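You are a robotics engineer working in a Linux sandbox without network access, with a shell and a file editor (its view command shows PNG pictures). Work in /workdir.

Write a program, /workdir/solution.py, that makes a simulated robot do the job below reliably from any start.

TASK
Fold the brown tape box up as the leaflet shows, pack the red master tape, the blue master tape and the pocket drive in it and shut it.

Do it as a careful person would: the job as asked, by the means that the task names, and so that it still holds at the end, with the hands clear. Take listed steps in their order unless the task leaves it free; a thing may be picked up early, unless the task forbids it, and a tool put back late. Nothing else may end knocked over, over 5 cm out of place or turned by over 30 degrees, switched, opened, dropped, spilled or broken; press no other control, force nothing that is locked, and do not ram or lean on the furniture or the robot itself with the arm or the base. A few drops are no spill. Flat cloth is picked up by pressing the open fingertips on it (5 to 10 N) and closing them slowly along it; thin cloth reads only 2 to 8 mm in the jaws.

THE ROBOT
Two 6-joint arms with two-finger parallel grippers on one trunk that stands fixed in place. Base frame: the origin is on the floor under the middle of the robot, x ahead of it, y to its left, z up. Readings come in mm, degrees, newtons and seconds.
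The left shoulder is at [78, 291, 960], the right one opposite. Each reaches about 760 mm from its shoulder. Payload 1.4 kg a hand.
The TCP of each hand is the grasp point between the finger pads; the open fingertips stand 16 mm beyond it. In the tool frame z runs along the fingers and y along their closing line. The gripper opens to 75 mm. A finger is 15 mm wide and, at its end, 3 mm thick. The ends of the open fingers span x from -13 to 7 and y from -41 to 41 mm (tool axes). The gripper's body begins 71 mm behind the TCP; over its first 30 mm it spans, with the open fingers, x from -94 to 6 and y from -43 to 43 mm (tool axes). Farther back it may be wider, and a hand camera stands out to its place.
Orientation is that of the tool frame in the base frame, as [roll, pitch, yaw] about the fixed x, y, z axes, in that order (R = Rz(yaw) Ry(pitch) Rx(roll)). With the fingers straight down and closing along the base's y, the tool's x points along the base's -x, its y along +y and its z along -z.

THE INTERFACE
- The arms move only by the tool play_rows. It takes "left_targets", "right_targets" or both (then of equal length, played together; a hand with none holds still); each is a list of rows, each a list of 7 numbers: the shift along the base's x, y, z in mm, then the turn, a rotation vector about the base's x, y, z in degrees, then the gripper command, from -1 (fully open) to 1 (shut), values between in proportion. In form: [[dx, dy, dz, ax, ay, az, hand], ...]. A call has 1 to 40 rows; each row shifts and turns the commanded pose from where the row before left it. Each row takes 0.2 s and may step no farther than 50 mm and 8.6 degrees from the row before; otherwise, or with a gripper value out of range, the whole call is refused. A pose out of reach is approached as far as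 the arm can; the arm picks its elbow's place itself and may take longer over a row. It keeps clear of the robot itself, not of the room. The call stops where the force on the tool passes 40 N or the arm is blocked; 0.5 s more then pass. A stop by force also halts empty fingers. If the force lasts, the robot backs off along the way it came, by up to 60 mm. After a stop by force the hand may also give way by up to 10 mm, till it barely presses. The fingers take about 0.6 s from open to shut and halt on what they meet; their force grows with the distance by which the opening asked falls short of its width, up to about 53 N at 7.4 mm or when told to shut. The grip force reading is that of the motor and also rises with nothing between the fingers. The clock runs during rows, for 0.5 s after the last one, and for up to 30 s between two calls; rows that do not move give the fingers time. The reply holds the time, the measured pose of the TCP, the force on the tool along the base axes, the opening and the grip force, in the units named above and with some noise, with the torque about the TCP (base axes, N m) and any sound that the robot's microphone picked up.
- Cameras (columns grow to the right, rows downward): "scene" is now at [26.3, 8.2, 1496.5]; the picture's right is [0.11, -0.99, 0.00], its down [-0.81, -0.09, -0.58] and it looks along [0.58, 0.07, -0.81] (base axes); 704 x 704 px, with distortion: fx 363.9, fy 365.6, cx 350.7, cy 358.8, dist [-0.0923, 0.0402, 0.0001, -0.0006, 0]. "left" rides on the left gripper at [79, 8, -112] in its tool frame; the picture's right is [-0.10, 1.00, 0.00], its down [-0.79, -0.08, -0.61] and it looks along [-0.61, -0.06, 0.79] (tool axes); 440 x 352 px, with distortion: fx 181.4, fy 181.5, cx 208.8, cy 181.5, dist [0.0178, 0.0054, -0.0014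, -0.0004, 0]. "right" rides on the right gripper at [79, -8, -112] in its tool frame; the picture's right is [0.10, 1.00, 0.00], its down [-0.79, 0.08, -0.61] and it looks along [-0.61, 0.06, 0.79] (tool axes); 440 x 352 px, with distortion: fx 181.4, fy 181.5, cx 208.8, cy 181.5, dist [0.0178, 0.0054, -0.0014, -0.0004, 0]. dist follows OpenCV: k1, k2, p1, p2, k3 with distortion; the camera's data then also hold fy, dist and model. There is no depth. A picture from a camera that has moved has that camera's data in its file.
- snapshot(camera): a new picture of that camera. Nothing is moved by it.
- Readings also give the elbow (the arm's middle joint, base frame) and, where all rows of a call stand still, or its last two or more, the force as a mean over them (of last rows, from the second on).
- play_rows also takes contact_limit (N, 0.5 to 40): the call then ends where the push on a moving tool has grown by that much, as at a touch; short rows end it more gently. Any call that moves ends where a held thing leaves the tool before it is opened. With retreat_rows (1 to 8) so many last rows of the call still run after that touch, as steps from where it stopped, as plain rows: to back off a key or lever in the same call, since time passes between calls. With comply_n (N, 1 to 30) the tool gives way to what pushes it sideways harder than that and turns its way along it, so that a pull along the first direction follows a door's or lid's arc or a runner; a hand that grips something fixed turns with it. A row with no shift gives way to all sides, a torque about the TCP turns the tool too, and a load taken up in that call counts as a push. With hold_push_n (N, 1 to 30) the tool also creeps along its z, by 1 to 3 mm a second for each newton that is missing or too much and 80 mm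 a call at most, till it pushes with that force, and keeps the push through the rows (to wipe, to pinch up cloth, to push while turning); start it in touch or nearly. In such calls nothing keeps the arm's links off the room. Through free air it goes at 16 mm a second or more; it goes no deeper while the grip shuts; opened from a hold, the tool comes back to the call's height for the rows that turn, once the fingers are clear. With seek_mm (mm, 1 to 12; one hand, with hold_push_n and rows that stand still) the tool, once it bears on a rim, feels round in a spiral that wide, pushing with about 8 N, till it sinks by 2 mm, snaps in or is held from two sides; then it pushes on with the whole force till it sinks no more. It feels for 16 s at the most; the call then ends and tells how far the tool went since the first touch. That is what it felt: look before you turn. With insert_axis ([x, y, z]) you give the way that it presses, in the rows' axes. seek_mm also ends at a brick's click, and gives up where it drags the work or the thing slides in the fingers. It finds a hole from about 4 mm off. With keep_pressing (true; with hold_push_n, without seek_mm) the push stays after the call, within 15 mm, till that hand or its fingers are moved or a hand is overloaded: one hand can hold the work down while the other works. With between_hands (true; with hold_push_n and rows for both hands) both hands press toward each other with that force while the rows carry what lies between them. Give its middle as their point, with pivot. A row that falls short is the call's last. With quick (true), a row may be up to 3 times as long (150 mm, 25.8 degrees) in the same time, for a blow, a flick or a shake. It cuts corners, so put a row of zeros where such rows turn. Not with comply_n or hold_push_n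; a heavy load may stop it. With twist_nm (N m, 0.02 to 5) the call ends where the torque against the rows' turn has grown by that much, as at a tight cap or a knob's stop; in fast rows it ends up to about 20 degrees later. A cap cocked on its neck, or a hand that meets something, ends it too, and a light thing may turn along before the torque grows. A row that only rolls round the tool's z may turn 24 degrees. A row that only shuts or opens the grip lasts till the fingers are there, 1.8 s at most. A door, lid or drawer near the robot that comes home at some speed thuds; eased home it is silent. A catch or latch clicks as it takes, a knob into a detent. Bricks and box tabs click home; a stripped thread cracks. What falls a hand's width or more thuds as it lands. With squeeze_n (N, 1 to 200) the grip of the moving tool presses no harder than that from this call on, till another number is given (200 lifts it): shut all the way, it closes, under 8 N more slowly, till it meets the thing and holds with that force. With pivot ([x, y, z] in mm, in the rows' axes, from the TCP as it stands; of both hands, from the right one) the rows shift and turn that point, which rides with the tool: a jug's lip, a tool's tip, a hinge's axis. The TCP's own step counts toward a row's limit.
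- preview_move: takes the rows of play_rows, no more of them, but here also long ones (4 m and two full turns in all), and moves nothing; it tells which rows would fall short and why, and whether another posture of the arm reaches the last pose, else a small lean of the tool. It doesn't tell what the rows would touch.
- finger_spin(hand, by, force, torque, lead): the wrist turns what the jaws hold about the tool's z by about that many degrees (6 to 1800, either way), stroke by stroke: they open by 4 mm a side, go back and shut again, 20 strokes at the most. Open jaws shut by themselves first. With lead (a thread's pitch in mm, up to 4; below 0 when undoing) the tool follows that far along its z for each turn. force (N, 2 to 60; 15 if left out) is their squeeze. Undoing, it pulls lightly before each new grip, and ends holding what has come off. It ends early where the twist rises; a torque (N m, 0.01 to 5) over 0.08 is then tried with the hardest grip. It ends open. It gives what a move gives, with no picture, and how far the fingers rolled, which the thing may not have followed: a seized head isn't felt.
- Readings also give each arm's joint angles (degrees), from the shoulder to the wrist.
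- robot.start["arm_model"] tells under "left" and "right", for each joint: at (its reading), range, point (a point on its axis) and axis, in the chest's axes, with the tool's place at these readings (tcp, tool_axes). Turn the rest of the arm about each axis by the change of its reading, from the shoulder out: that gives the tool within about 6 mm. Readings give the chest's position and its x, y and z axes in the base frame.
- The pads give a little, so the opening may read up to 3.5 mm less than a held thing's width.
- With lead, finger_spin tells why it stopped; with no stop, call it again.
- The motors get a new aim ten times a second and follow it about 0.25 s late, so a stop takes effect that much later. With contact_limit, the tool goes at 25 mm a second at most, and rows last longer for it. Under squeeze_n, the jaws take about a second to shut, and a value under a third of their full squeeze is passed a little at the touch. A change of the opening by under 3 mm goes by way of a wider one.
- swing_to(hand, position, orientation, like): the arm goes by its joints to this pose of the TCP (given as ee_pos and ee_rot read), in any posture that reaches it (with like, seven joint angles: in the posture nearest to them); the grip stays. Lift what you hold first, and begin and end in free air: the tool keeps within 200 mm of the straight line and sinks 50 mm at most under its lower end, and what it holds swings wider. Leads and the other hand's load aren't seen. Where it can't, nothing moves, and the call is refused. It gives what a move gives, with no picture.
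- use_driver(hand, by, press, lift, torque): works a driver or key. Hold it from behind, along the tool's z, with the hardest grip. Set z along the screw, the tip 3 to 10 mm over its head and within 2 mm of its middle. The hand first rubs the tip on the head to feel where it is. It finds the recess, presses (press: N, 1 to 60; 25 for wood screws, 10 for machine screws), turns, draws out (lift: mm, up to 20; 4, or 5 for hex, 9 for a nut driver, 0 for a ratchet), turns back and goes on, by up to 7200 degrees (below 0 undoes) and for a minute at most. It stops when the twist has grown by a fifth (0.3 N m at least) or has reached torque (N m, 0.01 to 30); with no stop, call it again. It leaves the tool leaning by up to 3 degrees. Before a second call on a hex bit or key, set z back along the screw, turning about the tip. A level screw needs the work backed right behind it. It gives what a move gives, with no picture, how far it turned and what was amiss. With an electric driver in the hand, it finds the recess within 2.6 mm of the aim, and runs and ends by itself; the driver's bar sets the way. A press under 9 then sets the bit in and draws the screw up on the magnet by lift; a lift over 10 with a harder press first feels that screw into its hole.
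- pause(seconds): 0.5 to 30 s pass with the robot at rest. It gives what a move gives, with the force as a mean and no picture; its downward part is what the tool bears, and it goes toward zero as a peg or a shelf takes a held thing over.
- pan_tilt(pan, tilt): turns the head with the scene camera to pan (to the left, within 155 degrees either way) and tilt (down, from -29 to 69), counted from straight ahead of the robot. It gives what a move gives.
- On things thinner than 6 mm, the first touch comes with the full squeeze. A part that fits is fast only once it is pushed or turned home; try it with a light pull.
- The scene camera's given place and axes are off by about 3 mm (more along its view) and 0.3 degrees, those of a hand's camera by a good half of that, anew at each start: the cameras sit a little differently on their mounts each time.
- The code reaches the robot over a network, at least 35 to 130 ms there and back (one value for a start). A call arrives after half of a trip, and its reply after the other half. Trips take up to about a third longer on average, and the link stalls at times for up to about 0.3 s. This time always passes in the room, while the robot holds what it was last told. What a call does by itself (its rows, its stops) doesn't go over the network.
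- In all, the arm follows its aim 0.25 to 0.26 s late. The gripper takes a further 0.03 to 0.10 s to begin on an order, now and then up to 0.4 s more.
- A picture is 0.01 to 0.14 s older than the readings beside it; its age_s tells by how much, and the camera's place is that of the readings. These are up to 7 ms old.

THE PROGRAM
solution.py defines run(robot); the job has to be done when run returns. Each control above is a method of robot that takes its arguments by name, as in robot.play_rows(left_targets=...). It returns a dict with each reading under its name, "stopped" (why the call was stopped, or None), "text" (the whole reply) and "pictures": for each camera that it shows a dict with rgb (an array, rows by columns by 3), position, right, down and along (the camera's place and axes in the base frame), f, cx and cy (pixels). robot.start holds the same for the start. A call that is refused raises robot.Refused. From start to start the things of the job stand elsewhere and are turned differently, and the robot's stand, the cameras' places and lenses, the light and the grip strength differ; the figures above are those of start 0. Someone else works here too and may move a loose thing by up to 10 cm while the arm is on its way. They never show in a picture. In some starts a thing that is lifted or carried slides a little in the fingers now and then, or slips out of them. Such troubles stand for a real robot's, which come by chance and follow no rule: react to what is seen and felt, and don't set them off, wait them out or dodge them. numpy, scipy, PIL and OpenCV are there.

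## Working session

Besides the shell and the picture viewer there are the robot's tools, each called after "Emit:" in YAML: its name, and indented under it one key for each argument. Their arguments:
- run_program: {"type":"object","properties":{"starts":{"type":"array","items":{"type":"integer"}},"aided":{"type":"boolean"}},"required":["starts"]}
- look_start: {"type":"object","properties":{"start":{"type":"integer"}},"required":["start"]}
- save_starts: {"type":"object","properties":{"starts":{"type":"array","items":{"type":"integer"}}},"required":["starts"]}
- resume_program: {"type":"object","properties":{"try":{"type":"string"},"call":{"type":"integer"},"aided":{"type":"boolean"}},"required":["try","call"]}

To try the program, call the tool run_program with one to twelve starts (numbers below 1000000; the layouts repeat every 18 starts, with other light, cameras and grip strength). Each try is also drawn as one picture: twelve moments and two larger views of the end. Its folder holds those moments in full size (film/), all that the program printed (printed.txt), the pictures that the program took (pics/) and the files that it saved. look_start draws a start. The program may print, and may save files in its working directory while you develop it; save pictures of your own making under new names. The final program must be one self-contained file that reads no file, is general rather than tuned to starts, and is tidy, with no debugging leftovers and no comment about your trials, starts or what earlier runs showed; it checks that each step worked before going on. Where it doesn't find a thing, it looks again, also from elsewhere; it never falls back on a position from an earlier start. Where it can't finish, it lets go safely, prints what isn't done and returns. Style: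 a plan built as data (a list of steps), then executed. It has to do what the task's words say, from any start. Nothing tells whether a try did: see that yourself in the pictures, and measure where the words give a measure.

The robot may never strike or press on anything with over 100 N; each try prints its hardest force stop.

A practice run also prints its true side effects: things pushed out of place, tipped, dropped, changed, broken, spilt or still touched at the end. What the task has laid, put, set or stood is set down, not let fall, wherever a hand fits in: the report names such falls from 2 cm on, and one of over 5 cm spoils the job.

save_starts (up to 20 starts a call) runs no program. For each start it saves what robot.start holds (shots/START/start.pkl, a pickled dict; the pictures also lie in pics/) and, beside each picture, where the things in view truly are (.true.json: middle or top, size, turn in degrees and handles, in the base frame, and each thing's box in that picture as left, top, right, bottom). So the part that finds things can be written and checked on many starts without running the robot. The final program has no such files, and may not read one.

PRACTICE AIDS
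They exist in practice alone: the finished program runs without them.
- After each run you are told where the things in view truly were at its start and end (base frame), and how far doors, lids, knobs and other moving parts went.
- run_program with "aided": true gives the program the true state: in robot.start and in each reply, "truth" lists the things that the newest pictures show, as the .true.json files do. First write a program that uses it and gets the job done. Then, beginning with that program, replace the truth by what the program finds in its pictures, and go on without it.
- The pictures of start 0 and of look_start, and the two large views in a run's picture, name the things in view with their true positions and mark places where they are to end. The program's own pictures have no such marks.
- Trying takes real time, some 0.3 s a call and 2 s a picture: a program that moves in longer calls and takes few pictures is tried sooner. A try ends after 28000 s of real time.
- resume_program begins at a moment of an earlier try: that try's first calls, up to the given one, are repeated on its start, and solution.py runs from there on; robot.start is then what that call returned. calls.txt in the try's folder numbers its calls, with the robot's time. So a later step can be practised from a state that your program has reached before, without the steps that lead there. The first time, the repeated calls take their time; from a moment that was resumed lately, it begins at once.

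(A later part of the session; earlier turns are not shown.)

```bash
cd /workdir; cat src/p2_rig.py src/p5_job.py
```

```text
# ---------------------------------------------------------------- moving the arms

TABLE = 750.0
OPEN = 75.0
TIP = vec(0, 0, 16)
COMPLIANCE = vec(0.72, 0.72, 0.72, 5.7, 5.7, 5.7)       # degrees per N m
STICTION = vec(0.22, 0.33, 0.33, 0.22, 0.28, 0.3)       # degrees that a joint trails its order
FARTHEST = 96.0                                         # mm that an order may lie beyond the hand
NEAREST = 239.0                                         # the least x to which a low hand is ordered
PARKED = {"left": vec(190, 440, 990), "right": vec(190, -440, 990)}


class Trouble(Exception):
    """A step did not go as planned."""


class Stopped(Trouble):
    """A move ended early; the hands have let go and backed off."""


def fingertip(side, opening):
    """The inner edge of one fingertip in the tool frame; side is the sign of its y."""
    return vec(0, side * opening / 2, 16)


class Goal:
    """Where a point of the tool is to be, the opening ordered, and the forces to exert.

    The joints are soft, so a force is exerted by ordering them beyond the pose by what it bends them.
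    loads lists pairs of a point of the tool and a force along the base axes.
    """

    def __init__(self, place, axes, opening, point=TIP, loads=(), pace=25.0, rows=1):
        self.place, self.axes, self.opening, self.point = np.asarray(place, float), axes, opening, point
        self.force = sum((np.asarray(f, float) for _, f in loads), np.zeros(3))
        self.torque = sum((np.cross(axes @ (at - point), f) for at, f in loads), np.zeros(3))
        self.pace, self.rows, self.under_card = pace, rows, False

    def but(self, **changes):
        other = copy.copy(self)
        other.__dict__.update(changes)
        return other

    def about(self, point):
        """The same goal, told for another point of the tool."""
        shift = self.axes @ (point - self.point)
        return self.but(place=self.place + shift, point=point, torque=self.torque - np.cross(shift, self.force))

    def eased(self, rows=3):
        return self.but(force=np.zeros(3), torque=np.zeros(3), rows=rows)

    def toward(self, other, share):
        mixed = {name: getattr(self, name) + share * (getattr(other, name) - getattr(self, name))
                 for name in ("place", "opening", "point", "force", "torque")}
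        return other.but(axes=turn(share * turn_of(other.axes @ self.axes.T)) @ self.axes, **mixed)


def bending(hand, q, goal):
    """By how much a goal's loads bend the joints at the angles q."""
    tcp, R, at, axes = forward(hand, q)
    bend = COMPLIANCE * (np.cross(axes, tcp + R @ goal.point - at) @ goal.force + axes @ goal.torque) / 1000
    return bend * min(1.0, FARTHEST / (np.linalg.norm(forward(hand, q + bend)[0] - tcp) + 1e-9))


def fits_rows(hand, start, end, count):
    """Whether the way between two sets of joint angles may be gone in so many rows."""
    poses = [forward(hand, q)[:2] for q in np.linspace(start, end, count + 1)]
    return all(np.linalg.norm(b - a) < 48 and np.linalg.norm(turn_of(B @ A.T)) < 8.3 for (a, A), (b, B) in zip(poses, poses[1:]))


class Rig:
    """Moves the hands to true poses, given the errors of the arms' readings."""

    def __init__(self, robot):
        self.robot = robot
        self.reading, self.carrying, self.clicks, self.adrift = robot.start, None, 0, set()
        self.head_turns = itertools.cycle([vec(*robot.start["head pan, tilt"]) + way for way in ((-14, -4), (12, 3), (0, 0))])
        self.errors = {hand: np.zeros(12) for hand in HANDS}
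        self.ordered, self.wanted, self.drift, self.offset, self.goal = {}, {}, {}, {}, {}
        for hand in HANDS:
            self.restart(hand, min(OPEN, self.width(hand)))

    def restart(self, hand, opening):
        """Takes the measured pose for the ordered one."""
        self.ordered[hand] = self.wanted[hand] = self.joints(hand)
        self.drift[hand], self.offset[hand] = np.zeros((2, 6))
        self.goal[hand] = Goal(self.where(hand), self.pose(hand)[1], opening)

    def joints(self, hand):
        return np.array(self.reading[hand + "_joint angles"])[[0, 1, 3, 4, 5, 6]]

    def width(self, hand):
        return self.reading[hand + "_grip_width"]

    def laden(self, hand):
        return bool(self.carrying) and hand == "right"

    def grips_card(self, hand):
        return not self.laden(hand) and self.width(hand) > self.goal[hand].opening + 1.5

    def force(self, hand):
        return np.array(self.reading[hand + "_contact_force"])

    def pose(self, hand):
        return true_pose(hand, self.joints(hand), self.errors[hand])

    def where(self, hand, point=TIP):
        tcp, axes = self.pose(hand)
        return tcp + axes @ point

    def joints_at(self, hand, goal):
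        return joints_for(hand, goal.place, goal.axes, goal.point, self.errors[hand])

    def reaches(self, hand, goal, elbow=0.0):
        """Whether the arm can take a goal's pose with room left in its joints, and more of it in the elbow."""
        q = self.joints_at(hand, goal)
        return bool(np.all(q > JOINT_LOW + 1) and np.all(q < JOINT_HIGH - 1) and q[2] > JOINT_LOW[2] + elbow)

    def exerts(self, hand, goal):
        """Whether the arm can also be ordered as far beyond a goal as its loads ask, clear of the robot's body."""
        q = self.joints_at(hand, goal)
        order = q + bending(hand, q, goal)
        return (self.reaches(hand, goal, 10) and bool(np.all(order > JOINT_LOW - 2) and np.all(order < JOINT_HIGH + 2))
                and forward(hand, order)[0][0] > NEAREST)

    def order_for(self, hand, goal):
        """The joint angles to order for a goal, allowing for its loads and for friction."""
        q = self.joints_at(hand, goal)
        self.drift[hand] = np.clip(self.drift[hand] + (q - self.wanted[hand]) / 0.6, -1, 1)
        self.wanted[hand] = q
        order = q + bending(hand, q, goal) + STICTION * self.drift[hand] + self.offset[hand]
        return np.clip(order, JOINT_LOW - 0.3, JOINT_HIGH + 0.3)

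    def line(self, hand, goals):
        """Goals, one a row, along straight lines through the given ones."""
        steps, last = [], self.goal[hand]
        for goal in goals:
            if np.abs(goal.point - last.point)[[0, 2]].max() > 0.1:
                last = last.about(goal.point)
            turned = np.linalg.norm(turn_of(goal.axes @ last.axes.T))
            moved = np.linalg.norm(goal.place - last.place)
            count = int(np.ceil(max(goal.rows, moved / goal.pace, turned / min(7.0, goal.pace / 2.5)) - 1e-6))
            steps += [last.toward(goal, i / count) for i in range(1, count + 1)]
            last = goal
        return steps

    def swing(self, hand, goal, height):
        """Goals that rise to a height over the table, turn the wrist the way that it can, and sink to a goal."""
        start = self.goal[hand].eased(1).about(goal.point)
        ends = [g.but(place=vec(*g.place[:2], max(g.place[2], TABLE + height)), pace=40.0) for g in (start, goal)]
        first, last = (self.joints_at(hand, g) for g in ends)
        count = int(np.ceil(max(1, np.linalg.norm(ends[1].place - ends[0].place) / 40, np.abs(last - first)[3:].max() / 7)))
        across = [ends[0].toward(ends[1], i / count).but(
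            axes=true_pose(hand, first + (last - first) * i / count, self.errors[hand])[1], pace=45.0, rows=1)
            for i in range(1, count + 1)]
        return ends[:1] * int(ends[0].place[2] > start.place[2] + 1) + across + [goal]

    def orders_for(self, steps):
        """For each row that takes the hands through their steps together: its step, and each hand's joint angles and opening."""
        rows = []
        for i in range(max(map(len, steps.values()))):
            before = dict(self.ordered)
            for hand in steps:
                self.goal[hand] = steps[hand][min(i, len(steps[hand]) - 1)]
                self.ordered[hand] = self.order_for(hand, self.goal[hand])
            parts = next(count for count in itertools.count(1) if all(fits_rows(hand, before[hand], self.ordered[hand], count) for hand in steps))
            rows += [(i, {hand: (before[hand] + (self.ordered[hand] - before[hand]) * part / parts, self.goal[hand].opening)
                          for hand in steps}) for part in range(1, parts + 1)]
        return rows

    def play(self, steps, squeeze):
        """Plays steps; after an early end it gives the reason and the steps that are left."""
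        poses = {hand: forward(hand, self.ordered[hand])[:2] for hand in steps}
        rows = self.orders_for(steps)
        for first in range(0, len(rows), 40):
            chunk, options = rows[first:first + 40], {} if squeeze is None else {"squeeze_n": squeeze}
            for _, orders in chunk:
                for hand, (q, opening) in orders.items():
                    (a, A), (b, B) = poses[hand], forward(hand, q)[:2]
                    grip, poses[hand] = np.clip(1 - 2 * opening / OPEN, -1, 1), (b, B)
                    options.setdefault(hand + "_targets", []).append(np.r_[b - a, turn_of(B @ A.T), grip].tolist())
            self.reading = self.robot.play_rows(**options)
            self.clicks += str(self.reading.get("heard")).count("click")
            why = self.reading["stopped"] or next((text for key, text in self.reading.items() if "reach" in key and text), None)
            if why:
                self.adrift.update(HANDS)
                number = re.search(r"row (\d+)", str(why))
                step, orders = chunk[min(int(number[1]), len(chunk)) - 1 if number else 0]
                self.ordered.update({hand: self.joints(hand) for hand in HANDS} if self.reading["stopped"] else
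                                    {hand: q for hand, (q, _) in orders.items()})
                return str(why), {hand: steps.get(hand, [])[step:] or [self.goal[hand]] for hand in HANDS}
        return None, None

    def move(self, squeeze=None, **ways):
        """Takes the hands through their lists of goals, together.

        A hand that presses on something is meant to be blocked. Card that leaves the jaws is no reason to stop;
        if it keeps doing so, it is barely touched, and the jaws give it room.
        """
        steps = {hand: self.line(hand, goals) for hand, goals in ways.items()}
        for again in range(6):
            why, steps = self.play(steps, squeeze)
            if not why:
                return
            pressing = any(np.linalg.norm(left[0].force) > 6.5 for left in steps.values())
            say('  (%s)' % why[30:60].strip())  # DEV
            if "blocked" in why and pressing:
                if max(map(len, steps.values())) == 1:
                    return
            elif self.carrying or "left the tool" not in why:
                break
            elif again:
                hand = "left" if "left hand" in why else "right"
                steps[hand] = [goal.but(opening=goal.opening + 3.5 * (goal.opening > 6)) for goal in steps[hand]]
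        self.back_off()
        raise Stopped("a move was stopped: " + why)

    def let_go(self, hand):
        """Opens the jaws about the lower fingertip and draws the hand back; a finger that lies under card is drawn straight out."""
        axes, width, under = self.pose(hand)[1], self.width(hand), self.goal[hand].under_card
        lower, opening = -np.sign(axes[2, 1]), OPEN if width > 11 else 26
        here = Goal(self.where(hand, fingertip(lower, width)), axes, 0 if self.laden(hand) else width, fingertip(lower, width))
        loose = here if self.laden(hand) or under else here.but(opening=opening, point=fingertip(lower, opening))
        way = -axes[:, 2] if under else Z if width > 11 else unit(Z - 2 * axes[:, 2])
        back = loose.but(place=here.place + 66 * way, pace=14.0)
        self.goal[hand] = here
        self.play({hand: self.line(hand, [loose.but(rows=5), back, back.but(rows=2)])}, 200)

    def back_off(self):
        """Takes the hands off the box and orders their poses anew."""
        for hand in HANDS:
            if self.where(hand)[2] < TABLE + 62 or self.grips_card(hand):
                self.let_go(hand)
        for hand in HANDS:
            tcp, axes, _, _ = forward(hand, np.clip(self.joints(hand), JOINT_LOW + 3, JOINT_HIGH - 3))
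            self.anchor(hand, inverse(hand, vec(max(tcp[0], NEAREST + 6), tcp[1], tcp[2] + 8), axes)[0])
            ordered = self.ordered[hand]
            self.restart(hand, self.goal[hand].opening)
            self.ordered[hand] = ordered
        if self.width("right") < 30:
            self.carrying = None

    def anchor(self, hand, q):
        """Orders joint angles outright: rows only shift the order, and an early end leaves that uncertain."""
        tcp, axes, _, _ = forward(hand, q)
        try:
            self.reading = self.robot.swing_to(hand=hand, position=tcp.tolist(), like=np.insert(q, 2, 0).tolist(),
                                               orientation=Rotation.from_matrix(axes).as_euler("xyz", degrees=True).tolist())
        except self.robot.Refused:
            say('  anchor refused', hand)  # DEV
            return
        self.ordered[hand] = q
        self.adrift.discard(hand)

    def go(self, hand, *goals, squeeze=None):
        self.move(squeeze, **{hand: goals})

    def aim(self, hand, *goals, squeeze=None):
        """Goes through goals in free air, then adds to the coming orders what the joints trail by."""
        self.go(hand, *goals, squeeze=squeeze)
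        say('  aim', hand[0], (self.goal[hand].place - self.where(hand, self.goal[hand].point)).round()) if AIMS else 0  # DEV
        self.offset[hand] = np.clip(self.offset[hand] + self.wanted[hand] - self.joints(hand), -1.2, 1.2)

    def travel(self, height=90.0, **goals):
        self.offset.update({hand: np.zeros(6) for hand in goals})
        self.move(200, **{hand: self.swing(hand, goal, height) for hand, goal in goals.items()})
        for hand in goals:
            if hand in self.adrift and not self.laden(hand):
                self.anchor(hand, np.clip(self.ordered[hand], JOINT_LOW + 1, JOINT_HIGH - 1))

    def wait(self, seconds):
        self.reading = self.robot.pause(seconds=seconds)

    def turn_head(self):
        pan, tilt = next(self.head_turns)
        self.reading = self.robot.pan_tilt(pan=float(pan), tilt=float(min(tilt, 69)))

    def park(self, *hands):
        self.travel(130.0, **{hand: Goal(PARKED[hand], DOWN, 0 if self.laden(hand) else OPEN) for hand in hands})


# ---------------------------------------------------------------- what is known of the scene

class Job:
    """The robot, and where the box and the things are."""

    def __init__(self, robot):
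        self.rig = Rig(robot)
        self.eyes = Eyes(self.rig)
        self.items, self.packed, self.desk_edge, self.guesses = {}, {}, None, [{}]
        self.misled = {name: [] for name in ITEMS}

    @property
    def box(self):
        return self.eyes.box

    def in_box(self, name):
        """The pose of a thing in the box's frame."""
        x, y, yaw = self.items[name]
        return vec(*self.box.local(vec(x, y, TABLE))[:2], yaw - self.eyes.pose[2])

    def on_desk(self, pose):
        """A pose in the box's frame, told in the base frame."""
        return vec(*self.box.at(*pose[:2])[:2], pose[2] + self.eyes.pose[2])

    def expect(self, *guesses):
        """The box is about to be worked on; its creases will be at one of these guesses when it is next seen."""
        self.guesses = list(guesses)
        self.eyes.moved()

    def see(self, camera, find, doubts, guesses=None):
        """Brings the box's pose, its creases and the arm's errors up to date; gives the view, if it shows the box."""
        view = self.eyes.take(camera)
        for amount in doubts:
            self.eyes.doubt(amount, camera)
            found = find(view, guesses or self.guesses)
            check(self, view, found, guesses or self.guesses, 'overview' * (find == self.eyes.locate))  # DEV
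            if found:
                self.guesses = [{}]
                return view
        return None

    def look(self, camera, guesses=None, least=0.45):
        return self.see(camera, lambda view, guesses: self.eyes.fit(view, guesses, least=least), (0.2, 1.0), guesses)

    def overview(self):
        """Finds the box with the head's camera, the hands out of the way; where that fails, the head turns and looks again."""
        self.rig.park(*HANDS)
        for doubts in ((0.3, 1.0, 2.0), (0.3,), (0.3,)):
            view = self.see("scene", self.eyes.locate, doubts)
            if view:
                return view
            self.rig.turn_head()
        raise Trouble("the box is not to be seen")

    def find_items(self):
        """Finds the things that lie on the desk; a faint match is taken only when other views show no better one."""
        names = [name for name in ITEMS if name != self.rig.carrying]
        for least in (0.3, 0.3, 0.2):
            view = self.overview()
            self.items.update({name: self.on_desk(pose) for name, pose in self.packed.items()})
            found = self.eyes.items(view, names, self.items, self.misled, self.packed)
            [check_item(self, view, name, *found[name]) for name in found]  # DEV
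            unseen = [name for name, (score, _) in found.items() if score < least]
            if not unseen:
                self.items.update({name: pose for name, (_, pose) in found.items()})
                return
            self.rig.turn_head()
        raise Trouble("the %s is not to be seen" % unseen[0])

    def approach(self, hand, aim, height=75.0, from_above=False, least=0.45):
        """Takes a hand to the goal that aim gives, and looks, until the box is seen where it was taken to be.

        A blurred or shaded view from the hand may show fewer edges, as long as the head's camera finds the box.
        """
        for _ in range(3):
            goal, guesses = aim(), self.guesses
            self.rig.travel(height, **{hand: goal})
            if from_above:
                self.look("scene")
            if not self.look(hand, guesses, least):
                if not self.look("scene", guesses):
                    raise Trouble("the box is not where it was")
                self.look(hand, guesses, 0.3)
            if np.linalg.norm(aim().place - goal.place) < 15:
                return
        raise Trouble("the box does not keep still")

    def station(self, purpose):
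        """The pose of the box at which the hands reach what they have to, with the box well on the desk.

        To get behind the lid the left arm swings wide, so the box then lies to the right, away from the room's side wall.
        """
        edge = self.desk_edge
        near = max(310, edge + 16)
        return vec(*{"far side": (max(395, edge + 60), 140, 18),
                     "near side": (near + 80, 130, 22),
                     "walls": (max(402, edge + 60), 128, 12 if edge < 175 else 6 if edge < 275 else 0),
                     "far wing": (max(388, edge + 80), 20, 8),
                     "near wing": (near + 138, 5, 12),
                     "flap": (max(410, edge + 90), 10, 4),
                     "packing": (max(400, edge + 70), 15, 0),
                     "lid": (max(398, edge + 68), -62, 0)}[purpose])


def survey(job):
    """Finds the desk and the box, and learns the arms' errors from the hands' views of the blank."""
    job.desk_edge = job.eyes.desk_edge(job.overview())
    say('desk', job.desk_edge)  # DEV
    left = max(230.0, job.box.origin[1] + 20)
    for height, spin in ((140, 0), (100, 80)):
        job.rig.travel(**{hand: Goal(vec(340, y, TABLE + height), rz(-side_of(hand) * spin) @ DOWN, OPEN)
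                          for hand, y in zip(HANDS, (left, left - 300))})
        for hand in HANDS:
            job.look(hand)
    job.overview()
    job.eyes.trust_head()


# ---------------------------------------------------------------- pressing and sliding

def press_down(goal, force):
    """Sinks gently from above a goal and builds up a push."""
    return [goal.but(place=goal.place + 12 * Z, pace=16.0), goal.but(pace=6.0), goal.but(force=-force * Z, rows=4)]


def lift_off(rig, hand, height=30.0):
    goal = rig.goal[hand].eased()
    rig.go(hand, goal, goal.but(place=goal.place + 8 * Z, rows=1), goal.but(place=goal.place + height * Z, rows=1, pace=25.0))


def slide(rig, hand, goal, shift, push, grip):
    """Presses the fingertips on a flat thing and drags it along; grip is the share of the push that friction takes."""
    pulling = goal.but(force=push * (grip * unit(shift) - Z), rows=2)
    end = pulling.but(place=goal.place + shift, pace=9.0)
    rig.go(hand, *press_down(goal, push), pulling, end, end.but(rows=2))
    tell(JOB, hand, 'slid', Frame(vec(0, 0, TABLE), np.eye(3)))  # DEV
    rig.go(hand, end.but(place=vec(*rig.where(hand)[:2], goal.place[2]), force=-push * Z, rows=2))
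    lift_off(rig, hand)


def fingertips_on(rig, hand, spot, elbow):
    """The shut fingertips on a spot, the hand leaning as far as it has to in order to reach it."""
    outward = atan2d(*(spot - shoulder(hand))[1::-1])
    leaning = [Goal(spot, rz(outward) @ ry(-lean) @ rz(-90 * side_of(hand)) @ DOWN, 0) for lean in range(0, 64, 3)]
    return next((goal for goal in leaning if rig.reaches(hand, goal, elbow)), leaning[-1])


def hold_down(job, hand, y, push, lean):
    """Presses the shut fingertips on the box, the hand leaning away from the other one."""
    goal = lambda height: Goal(job.box.at(0, y, height), job.box.axes @ rx(-side_of(hand) * lean) @ DOWN, 0)
    job.approach(hand, lambda: goal(70))
    job.rig.go(hand, *press_down(goal(1), push))


def bring_box(job, pose, good=lambda: False):
    """Slides the box toward a pose until it is there or otherwise lies well."""
    for _ in range(7):
        if good() or np.all(np.abs(job.eyes.pose - pose) < (9, 14, 3.5)):
            return
        if not shift_box(job, pose) and not drag_box(job, pose):
            return
        job.overview()
        say('  moved', REC.angles())  # DEV
    raise Trouble("the box would not slide into place")


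def shift_box(job, pose):
    """Takes the box by a standing wall and slides it to a pose; says whether there was a wall within reach."""
    rig, eyes = job.rig, job.eyes

    def way(grip):
        _, x, y, spin = grip
        start = eyes.pose
        count = int(max(2, np.linalg.norm(pose[:2] - start[:2]) / 40, abs(pose[2] - start[2]) / 6))
        return [Goal(frame.at(x, y, 30), frame.axes @ rz(spin) @ DOWN, 0, pace=16.0)
                for frame in map(on_table, np.linspace(start, pose, count + 1))]
    grips = [(hand, 0, -94, 0) for hand in HANDS[::-1] if eyes.angle("inner wall") > 75]
    grips += [(hand, side * 92, y, spin) for side, name in ((1, "far side"), (-1, "near side")) if eyes.angle(name) > 70
              for hand in HANDS for y in (30, 0, 55, -40) for spin in (-90, 90)]
    grip = next((grip for grip in grips if all(rig.reaches(grip[0], goal, 8) and goal.place[0] > 255 for goal in way(grip))), None)
    if grip is None:
        return False
    hand, over = grip[0], lambda goal: goal.but(place=goal.place + 45 * Z, opening=40)
    job.approach(hand, lambda: over(way(grip)[0]))
    path = way(grip)
    rig.go(hand, over(path[0]), path[0].but(opening=40), path[0], path[0].but(rows=3), *path[1:], path[-1].but(rows=2))
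    rig.go(hand, path[-1].but(opening=40, rows=2), over(path[-1]))
    eyes.moved(pose, 8.0)
    return True


def drag_box(job, pose):
    """Presses on the base and drags the box, which hardly turns that way, toward a pose; says whether that could help."""
    goal = lambda height: fingertips_on(job.rig, "left", job.box.at(0, 55, height), 25)
    shift = lambda: on_table(pose).at(0, 55) - job.box.at(0, 55)
    if np.linalg.norm(shift()) < 9:
        return False
    job.approach("left", lambda: goal(70))
    slide(job.rig, "left", goal(1), unit(shift()) * min(130.0, np.linalg.norm(shift())), 7.0, 0.55)
    job.eyes.moved(spread=30.0)
    return True
```

```bash
cd /workdir; cat src/p8_lid.py src/p9_plan.py src/zz_dev.py; cat dev/mk.sh dev/ed.py; ls runs | tail -30
```

```text
# ---------------------------------------------------------------- the lid

LID_SHUT = {"back wall": 90, "lid": 90, "flap": 90}
LID_SPRUNG = [{"back wall": wall, "lid": lid, "flap": 66} for wall, lid in ((88, 76), (86, 58), (68, 52), (50, 46), (50, 12), (12, 0))]
LOW_HINGE, TOP_HINGE = (96, 1.5), (96, 52.5)


def on_lid(box, hinge, lever, angle, lean, force=0.0, **timing):
    """The shut left fingertips on the outside of the lid, which points along an angle from a hinge."""
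    along, normal = vec(0, cosd(angle), sind(angle)), vec(0, -sind(angle), cosd(angle))
    return Goal(box.at(*(vec(-10, *hinge) + lever * along - 4 * normal)), box.axes @ rx(-lean) @ DOWN, 0, TIP,
                [(TIP, force * box.axes @ normal)], **{"pace": 20.0, **timing})


def shoehorn(box, lean, force=3.0, back=0.0, **timing):
    """The right hand's inner finger laid over the front wall, as a ramp for the flap; back draws it out along its length."""
    pad = fingertip(1, 40) - 8 * Z
    axes = box.axes @ rx(lean) @ DOWN
    push = force * box.axes @ vec(0, -0.35, -0.94)
    return Goal(box.at(0, -89.5, 54) - back * axes[:, 2], axes, 40, pad, [(pad, push)], **timing).but(under_card=True)


def is_shut(job):
    return job.eyes.angle("lid") > 83 and job.eyes.angle("back wall") > 82


def shut_lid(job):
    """Swings the lid over, leads the flap in behind the front wall and presses the lid home."""
    eyes = job.eyes
    if is_shut(job):
        job.rig.travel(150.0, left=on_lid(job.box, TOP_HINGE, 152, 162, 25))
        job.expect(LID_SHUT, *LID_SPRUNG)
    else:
        station = job.station("lid")
        bring_box(job, station, lambda: eyes.angle("lid") > 30 and np.all(np.abs(eyes.pose - station) < (35, 35, 12)))
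        (raise_lid if eyes.angle("back wall") + eyes.angle("lid") < 120 else reach_lid)(job)
        tuck_lid(job)
    press_lid(job)
    job.overview()
    if not is_shut(job):
        raise Trouble("the lid does not stay shut")


def raise_lid(job):
    """The right hand holds the front wall while the left one gets behind the lid and pushes it up."""
    rig, eyes = job.rig, job.eyes
    clamp = lambda height, opening: Goal(job.box.at(0, -94, height), job.box.axes @ DOWN, opening, pace=16.0)
    job.approach("right", lambda: clamp(75, 30))
    rig.go("right", clamp(75, 30), clamp(32, 30), clamp(32, 0).but(rows=3), clamp(32, 0).but(force=-6 * Z, rows=3), squeeze=16)
    tell(job, 'right', 'clamp')  # DEV
    wall, slope = eyes.angle("back wall"), eyes.angle("back wall") + eyes.angle("lid")
    if slope < 25:
        lift_lid(job)
        box = job.box
        way = [on_lid(box, LOW_HINGE, *stage) for stage in ((287, 32, 25), (266, 7, 46), (205, 8, 60))]
    else:
        start = max(8, min(wall, slope) - 25)
        job.approach("left", lambda: on_lid(job.box, LOW_HINGE, 275, start, 42), height=300.0)
        job.expect(LID_SHUT, *LID_SPRUNG)
        box = job.box
        way = [on_lid(box, LOW_HINGE, 200, start, 55)]
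    rig.go("left", *way)
    tell(job, 'left', 'under')  # DEV
    if sabotage(6): raise Trouble('sabotage')  # DEV
    rig.go("left", *[on_lid(box, LOW_HINGE, 205, angle, lean, 1) for angle, lean in ((20, 60), (35, 60), (50, 55), (65, 50), (80, 45), (92, 40))
                     if angle > slope - 40], on_lid(box, TOP_HINGE, 155, 105, 35, 1.5), on_lid(box, TOP_HINGE, 152, 118, 30, 1.5))
    tell(job, 'left', '118')  # DEV
    rig.go("right", clamp(32, 30).but(rows=3), shoehorn(box, 10, 0, -8).but(place=box.at(0, -85, 54), pace=10.0), shoehorn(box, 30, 1, pace=14.0), squeeze=200)


def lift_lid(job):
    """Lifts the flat lid by its flap, so that it stays a little off the desk."""
    flap = job.eyes.angle("flap")

    def by_flap(angle, opening, out=16.0):
        place = vec(-20, *LOW_HINGE) + rx(angle) @ vec(0, 235 + out * cosd(flap), out * sind(flap))
        return Goal(job.box.at(*place), job.box.axes @ rx(angle + flap - 90) @ DOWN, opening, pace=20.0)
    job.approach("left", lambda: by_flap(0, 44, 70))
    job.expect(LID_SHUT, *LID_SPRUNG)
    job.rig.go("left", by_flap(0, 44, 70), by_flap(0, 44), by_flap(0, 0).but(rows=3), *[by_flap(angle, 0) for angle in (10, 20, 30, 42, 55)],
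               by_flap(55, 0).but(rows=12))
    tell(job, 'left', 'flap up')  # DEV
    job.rig.go("left", *[by_flap(angle, 0) for angle in (42, 30, 20)], by_flap(20, 40).but(rows=2), by_flap(20, 40, 65))
    tell(job, 'left', 'flap off')  # DEV


def reach_lid(job):
    """Brings both hands to a lid that has sprung back and stands over the box."""
    rig, slope = job.rig, job.eyes.angle("back wall") + job.eyes.angle("lid")
    job.approach("right", lambda: shoehorn(job.box, 55, 0, 45), height=100.0)
    rig.travel(260.0, left=on_lid(job.box, TOP_HINGE, 152, slope - 22, 25))
    job.expect(LID_SHUT, *LID_SPRUNG)
    rig.go("right", shoehorn(job.box, 55, 0, 45).but(place=shoehorn(job.box, 55, 0, 45).place + 5 * Z), shoehorn(job.box, 55, 0).but(place=job.box.at(0, -87, 58)))


def tuck_lid(job):
    """Lowers the flap on the right hand's finger, which then steepens and lets it slide in."""
    rig, box = job.rig, job.box
    lid = lambda angle, force, **timing: on_lid(box, TOP_HINGE, 152, angle, 25, force, **timing)
    if sabotage(3): raise Trouble('sabotage')  # DEV
    rig.go("right", shoehorn(box, 55, pace=14.0), shoehorn(box, 55, rows=2))
    tell(job, 'right', 'horn')  # DEV
    slope = atan2d(*(box.local(rig.where("left")) - (0, *TOP_HINGE))[:0:-1])
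    rig.go("left", *[lid(angle, 2.0, pace=14.0) for angle in np.linspace(min(slope, 150), 160, 5)[1:]], lid(160, 2.0, rows=2))
    tell(job, 'left', '160')  # DEV
    if rig.where("left")[2] > rig.goal["left"].place[2] + 30:
        raise Trouble("the lid is caught on a wall")
    if sabotage(4): raise Trouble('sabotage')  # DEV
    rig.move(right=[shoehorn(box, 40, 5, pace=10.0), shoehorn(box, 24, 5, pace=10.0), shoehorn(box, 24, 5, rows=2)], left=[lid(160, 4.0, rows=2)])
    tell(job, 'right', 'swept')  # DEV
    follow(job, "left", [lid(angle, force, pace=6.0) for angle, force in ((165, 5), (170, 7), (174, 9))], 0.3, sideways=0.0, near=6.0)
    tell(job, 'right', 'tucked')  # DEV
    if sabotage(5): raise Trouble('sabotage')  # DEV
    rig.go("right", shoehorn(box, 34, 2, pace=8.0), shoehorn(box, 40, 0, 14, pace=6.0), shoehorn(box, 45, 0, 60))
    tell(job, 'right', 'out')  # DEV


def press_lid(job):
    lid = lambda angle, force, rows: on_lid(job.box, TOP_HINGE, 152, angle, 25, force, pace=6.0, rows=rows)
    job.rig.go("left", lid(178, 8, 6), lid(180, 14, 5), lid(180, 14, 10))
    tell(job, 'left', 'press')  # DEV
    gap = job.box.local(job.rig.where("left"))[2] - TOP_HINGE[1]
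    lift_off(job.rig, "left", 60)
    if gap > 12:
        raise Trouble("the lid does not go home")


# ---------------------------------------------------------------- the plan

PLAN = [
    ("find the box", survey),
    ("put the things aside", clear_desk),
    ("fold up the far side", fold_panel, "far side", 82, 153),
    ("fold up the near side", fold_panel, "near side", 78, 153),
    ("fold in the ears", fold_ears),
    ("roll and lock the front wall", fold_front),
    ("fold up the far wing", fold_panel, "far wing", 87, 164),
    ("fold up the near wing", fold_panel, "near wing", 88, 165),
    ("fold up the flap", fold_panel, "flap", 60, 126),
    ("pack the red tape", pack, "red tape"),
    ("pack the blue tape", pack, "blue tape"),
    ("pack the pocket drive", pack, "pocket drive"),
    ("press the front wall home", press_front),
    ("shut the lid", shut_lid),
]
ATTEMPTS = 6


def attempt(job, action, arguments):
    """Does one step; after a trouble it clears the hands, looks anew and tries again. Gives the last trouble, if any."""
    trouble = None
    for _ in range(ATTEMPTS):
        try:
            if trouble:
                job.rig.back_off()
                job.overview()
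            action(job, *arguments)
            return None
        except Exception as error:
            trouble = error
            print("trouble:", error)
            say('TROUBLE', str(error)[:150], REC.angles(), '' if isinstance(error, Trouble) else traceback.format_exc()[-700:])  # DEV
    return trouble


def run(robot):
    job = Job(robot)
    globals()['JOB'] = job  # DEV
    for index, (_, action, *arguments) in enumerate(PLAN):
        say('=====', PLAN[index][0], 't=%.0f' % job.rig.reading['time'], REC.angles())  # DEV
        trouble = attempt(job, action, arguments)
        if trouble and GO_ON: continue  # DEV
        if trouble:
            with contextlib.suppress(Trouble, robot.Refused):
                job.rig.back_off()
                job.rig.park(*HANDS)
            print("Not done: %s (%s)." % ("; ".join(step[0] for step in PLAN[index:]), trouble))
            return
    print("The box is folded, packed and shut.")


# ================================================================ DEV
import pickle, time, os, glob, traceback
np.set_printoptions(suppress=True, precision=1, linewidth=220)
CAL={'left':vec(0.04,0.14,0.42,2.73,0.65,1.93,0.03,0.23,0.31,22.4,.6,2.7),'right':vec(-0.15,-0.11,-0.79,1.62,0.16,1.13,0.03,0.25,0.72,8.9,.4,2.1)}
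NAMES={'right side':'far side','left side':'near side','right front ear':'far front ear','left front ear':'near front ear','right back ear':'far back ear','left back ear':'near back ear','right lid wing':'far wing','left lid wing':'near wing','lid flap':'flap'}
SHORT={'far side':'fS','near side':'nS','far front ear':'fFE','near front ear':'nFE','far back ear':'fBE','near back ear':'nBE','far wing':'fW','near wing':'nW','flap':'fl','front wall':'FW','wall top':'WT','inner wall':'IW','back wall':'BW','lid':'lid'}
class Rec:
    def __init__(s,r,n0=0):
        s._r=r; s.start=r.start; s.Refused=r.Refused; s.n0=n0; s.log=[('start',{},{k:v for k,v in r.start.items() if k!='pictures'})]; s.f=open('log.txt','w'); s.truth={}; s.told={}; s.views=[]; s.items=[]; s.fresh=set(); s.see(r.start)
    def see(s,o):
        T=o.get('truth') or []
        if T: s.fresh=set(); s.items=[t for t in T if 'box' not in t['name']] or s.items
        for t in T:
            n=t['name'].replace('brown tape box','').strip(); n=NAMES.get(n,n); s.truth[n]=t; s.fresh.add(n)
    def __getattr__(s,n):
        def f(**k):
            t0=time.time(); o=getattr(s._r,n)(**k); o['wall']=time.time()-t0; s.log.append((n,k,{a:b for a,b in o.items() if a!='pictures'})); s.see(o); return o
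        return f
    def n(s): return s.n0+len(s.log)-1
    def p(s,*a): print('#%d'%s.n(),*a,file=s.f,flush=True)
    def save(s): s.p('wall %.0f'%sum(l[2].get('wall',0) for l in s.log),'sim',max(l[2].get('time') or 0 for l in s.log)); pickle.dump(s.log,open('log.pkl','wb')); DRY or [pickle.dump(s.views[i:i+20],open('views%02d.pkl'%(i//20),'wb')) for i in range(0,len(s.views),20)]
    def angles(s):
        b=s.truth.get('')
        if not b or 'centre' not in b: return ''
        
        t='box(%d,%d,%d)%d/%d '%(*b['centre'][:2],b['centre'][2]-751,b['yaw'],b['tilt']);old,s.lastbox=s.__dict__.get('lastbox'),t
        return (t if t!=old else '')+' '.join('%s=%.0f'%(SHORT[k],t['now']) for k,t in s.truth.items() if k in SHORT and k in s.fresh and s.news(k,t))
    def news(s,k,t):
        if abs(t.get('now',0)-s.told.get(k,0))<1.5: return False
        s.told[k]=t.get('now',0);return True
REC=None
try: RUN=int(os.path.basename(os.getcwd())[:3]);START=int(os.getcwd().split('start')[-1])
except ValueError: RUN=START=0
def say(*a): REC.p(*a)
def tell(job,hand,tag='',frame=None):
    rig=job.rig;f=frame or job.box;g=rig.goal[hand]
    say(tag,hand[0],'want',f.local(g.place).round().astype(int),'is',f.local(rig.where(hand,g.point)).round().astype(int),'F',(f.axes.T@rig.force(hand)).round().astype(int),'w%.0f'%rig.width(hand),REC.angles(),[l[:60] for l in rig.reading['text'].split('\n') if not l.startswith(('left','right','time','chest','head','stop'))] or '')
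SAB={}
def sabotage(k):
    if SAB.get(START)==k: SAB.pop(START);say('SABOTAGE',k);return True
AIMS=False;DRY=False;GO_ON=False;OVERRIDE=False;STOP=99
def keep(job,view,**k):
    if not DRY: REC.views.append(dict(n=REC.n(),cam=view.camera,pic=view.picture,joints=view.joints,openings=view.openings,laden=view.laden,state=job.eyes.state.copy(),cov=job.eyes.covariance.astype('f'),truth={n:t['now'] if 'now' in t else (t.get('centre'),t.get('yaw')) for n,t in REC.truth.items()},items=REC.items,**k))
def check(job,view,found,guesses,tag=''):
    tag=tag or next(iter(guesses[0]),'');E=job.eyes;keep(job,view,found=found,tag=tag,guesses=guesses,prior=job.eyes.before);b=REC.truth.get('');L=getattr(E,'last',((0,0),0,0));txt=''
    if b:
        d=E.pose-vec(*b['centre'][:2],b['yaw']);bad={n:t['now'] for n,t in REC.truth.items() if n in SHORT and 'now' in t and n in REC.fresh and abs(E.angle(n)-t['now'])>(3 if n==tag else 9)}
        txt='d%s '%d+' '.join('%s:%.0f/%.0f'%(SHORT[n],E.angle(n),a) for n,a in bad.items())
        if OVERRIDE:
            for n,a in bad.items():
                if abs(E.angle(n)-a)>6 and (n!=tag or OVERRIDE>1): E.folded(n,a,2.)
            if OVERRIDE>1 and np.abs(d).max()>22: E.state[:3]-=d
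    if (tag in CREASES and view.camera!='scene' and (not b or tag in bad)) or not found or (b and (set(bad)-{tag} or np.abs(d).max()>9)) or min(L[0])<.6: say('look',view.camera[0],'' if found else 'FAILED',tag,'%.0f'%E.angle(tag) if tag in CREASES else '','%.2f %.2f s%.0f n%d'%(*L[0],L[1],L[2]),txt)
def check_item(job,view,name,score,pose):
    keep(job,view,item=name,score=score,pose=pose);T=[t for t in REC.items if ('drive' in t['name'])==('drive' in name)];e=''
    if T: t=min(T,key=lambda t:np.hypot(*(pose[:2]-t['centre'][:2])));e=np.r_[pose[:2]-t['centre'][:2],wrap(pose[2]-t['yaw'],180)]
    if view.camera!='scene' or score<.48 or (T and np.abs(e).max()>11): say('item',view.camera[0],name,'%.2f'%score,pose.round(),e)
def safe(f):
    def g(*a,**k):
        try: f(*a,**k)
        except Exception: say('HOOK',traceback.format_exc()[-200:])
    return g
check,check_item,tell=safe(check),safe(check_item),safe(tell)
real_run=run
def run(robot):
    global REC
    REC=Rec(robot);del PLAN[STOP:]
    try: real_run(REC)
    except Exception: say('Traceback '+traceback.format_exc()[-900:])
    finally: say('END',REC.angles());REC.save()
_doubt=Eyes.doubt
def doubt(self,*a): _doubt(self,*a);self.before=(self.state.copy(),self.covariance.astype('f'))
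Eyes.doubt=doubt
def resumed(job,angles):
    REC.snapshot(camera='scene');say('resumed',REC.angles())
    for n,a in angles.items(): job.eyes.folded(n,a,3.)
    for n,t in REC.truth.items():
        if n in CREASES and 'now' in t: job.eyes.folded(n,t['now'],2.)
    survey(job)
WALLS={'far side':85,'near side':85,'far front ear':86,'near front ear':86,'far back ear':92,'near back ear':92}
def resume(k,angles=WALLS): PLAN[:k]=[('resume',resumed,angles)]
SPRUNG={**WALLS,'front wall':52,'wall top':42,'inner wall':65}
BENCH={147:'061',118:'060',138:'060',7:'064',13:'063',185:'067',9:'063',2:'063',193:'067',0:'063'}
def restored(job,title):
    folder='/workdir/runs/%s_start%d/'%(BENCH[START],START);t=open(folder+'log.txt').read();n=int(re.search(r'#(\d+) ===== '+title,t)[1])
    V=sum([pickle.load(open(f,'rb')) for f in sorted(glob.glob(folder+'views*.pkl'))],[]);d=[d for d in V if d['n']<=n and 'found' in d][-1]
    job.eyes.state[:]=d['state'];job.eyes.covariance=d['cov'].astype(float)+1e-6*np.eye(STATES);job.desk_edge=float(re.search(r'desk (\d+)',t)[1])
    if 'roll' not in title: [job.eyes.pin(c,job.eyes.angle(c)) for c in ('wall top','inner wall')]
    job.rig.adrift.update(HANDS);job.overview()
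    if 'pack' in title: job.find_items()
def bench(title):
    k=next(i for i,s in enumerate(PLAN) if s[0].startswith(title));PLAN[:k]=[('resume',restored,title)]
SLIP={}
def dev_slip(job,name,goal):
    if name not in SLIP: return
    dx,dy,da=SLIP.pop(name);g=goal.but(place=goal.place+job.box.axes@vec(dx,dy,0),axes=rz(da)@goal.axes)
    job.rig.go('right',goal.but(place=goal.place+6*Z,pace=14.),g.but(place=g.place+6*Z,pace=8.));set_down(job,name,g);raise Trouble('DEV slip')
#!/bin/bash
# mk.sh 'python overrides'
cd /workdir/src; cat p[0-9]*.py zz_dev.py > ../solution.py; echo "$1" >> ../solution.py; python3 -m py_compile ../solution.py
def sub(f,a,b,n=1):
    s=open(f).read(); assert a in s,(f,a); open(f,'w').write(s.replace(a,b,n))
def between(f,a,b,new):
    s=open(f).read(); i=s.index(a); j=s.index(b,i) if b else len(s); open(f,'w').write(s[:i]+new+s[j:])
S='/workdir/src/';C=S+'p1_core.py';R=S+'p2_rig.py';B=S+'p3_box.py';Ey=S+'p4_eyes.py';J=S+'p5_job.py';F=S+'p6_fold.py';I=S+'p7_items.py';L=S+'p8_lid.py';P=S+'p9_plan.py';D=S+'zz_dev.py'
068_start198
068_start199
068_start200
068_start201
068_start202
068_start203
068_start204
068_start205
068_start206
068_start207
068_start208
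068_start209
069_start202
070_start202
071_start147
072_start147
073_start13
075_start147
076_start111
076_start118
076_start121
076_start138
076_start144
076_start159
076_start185
076_start193
076_start198
076_start199
076_start202
076_start7
```

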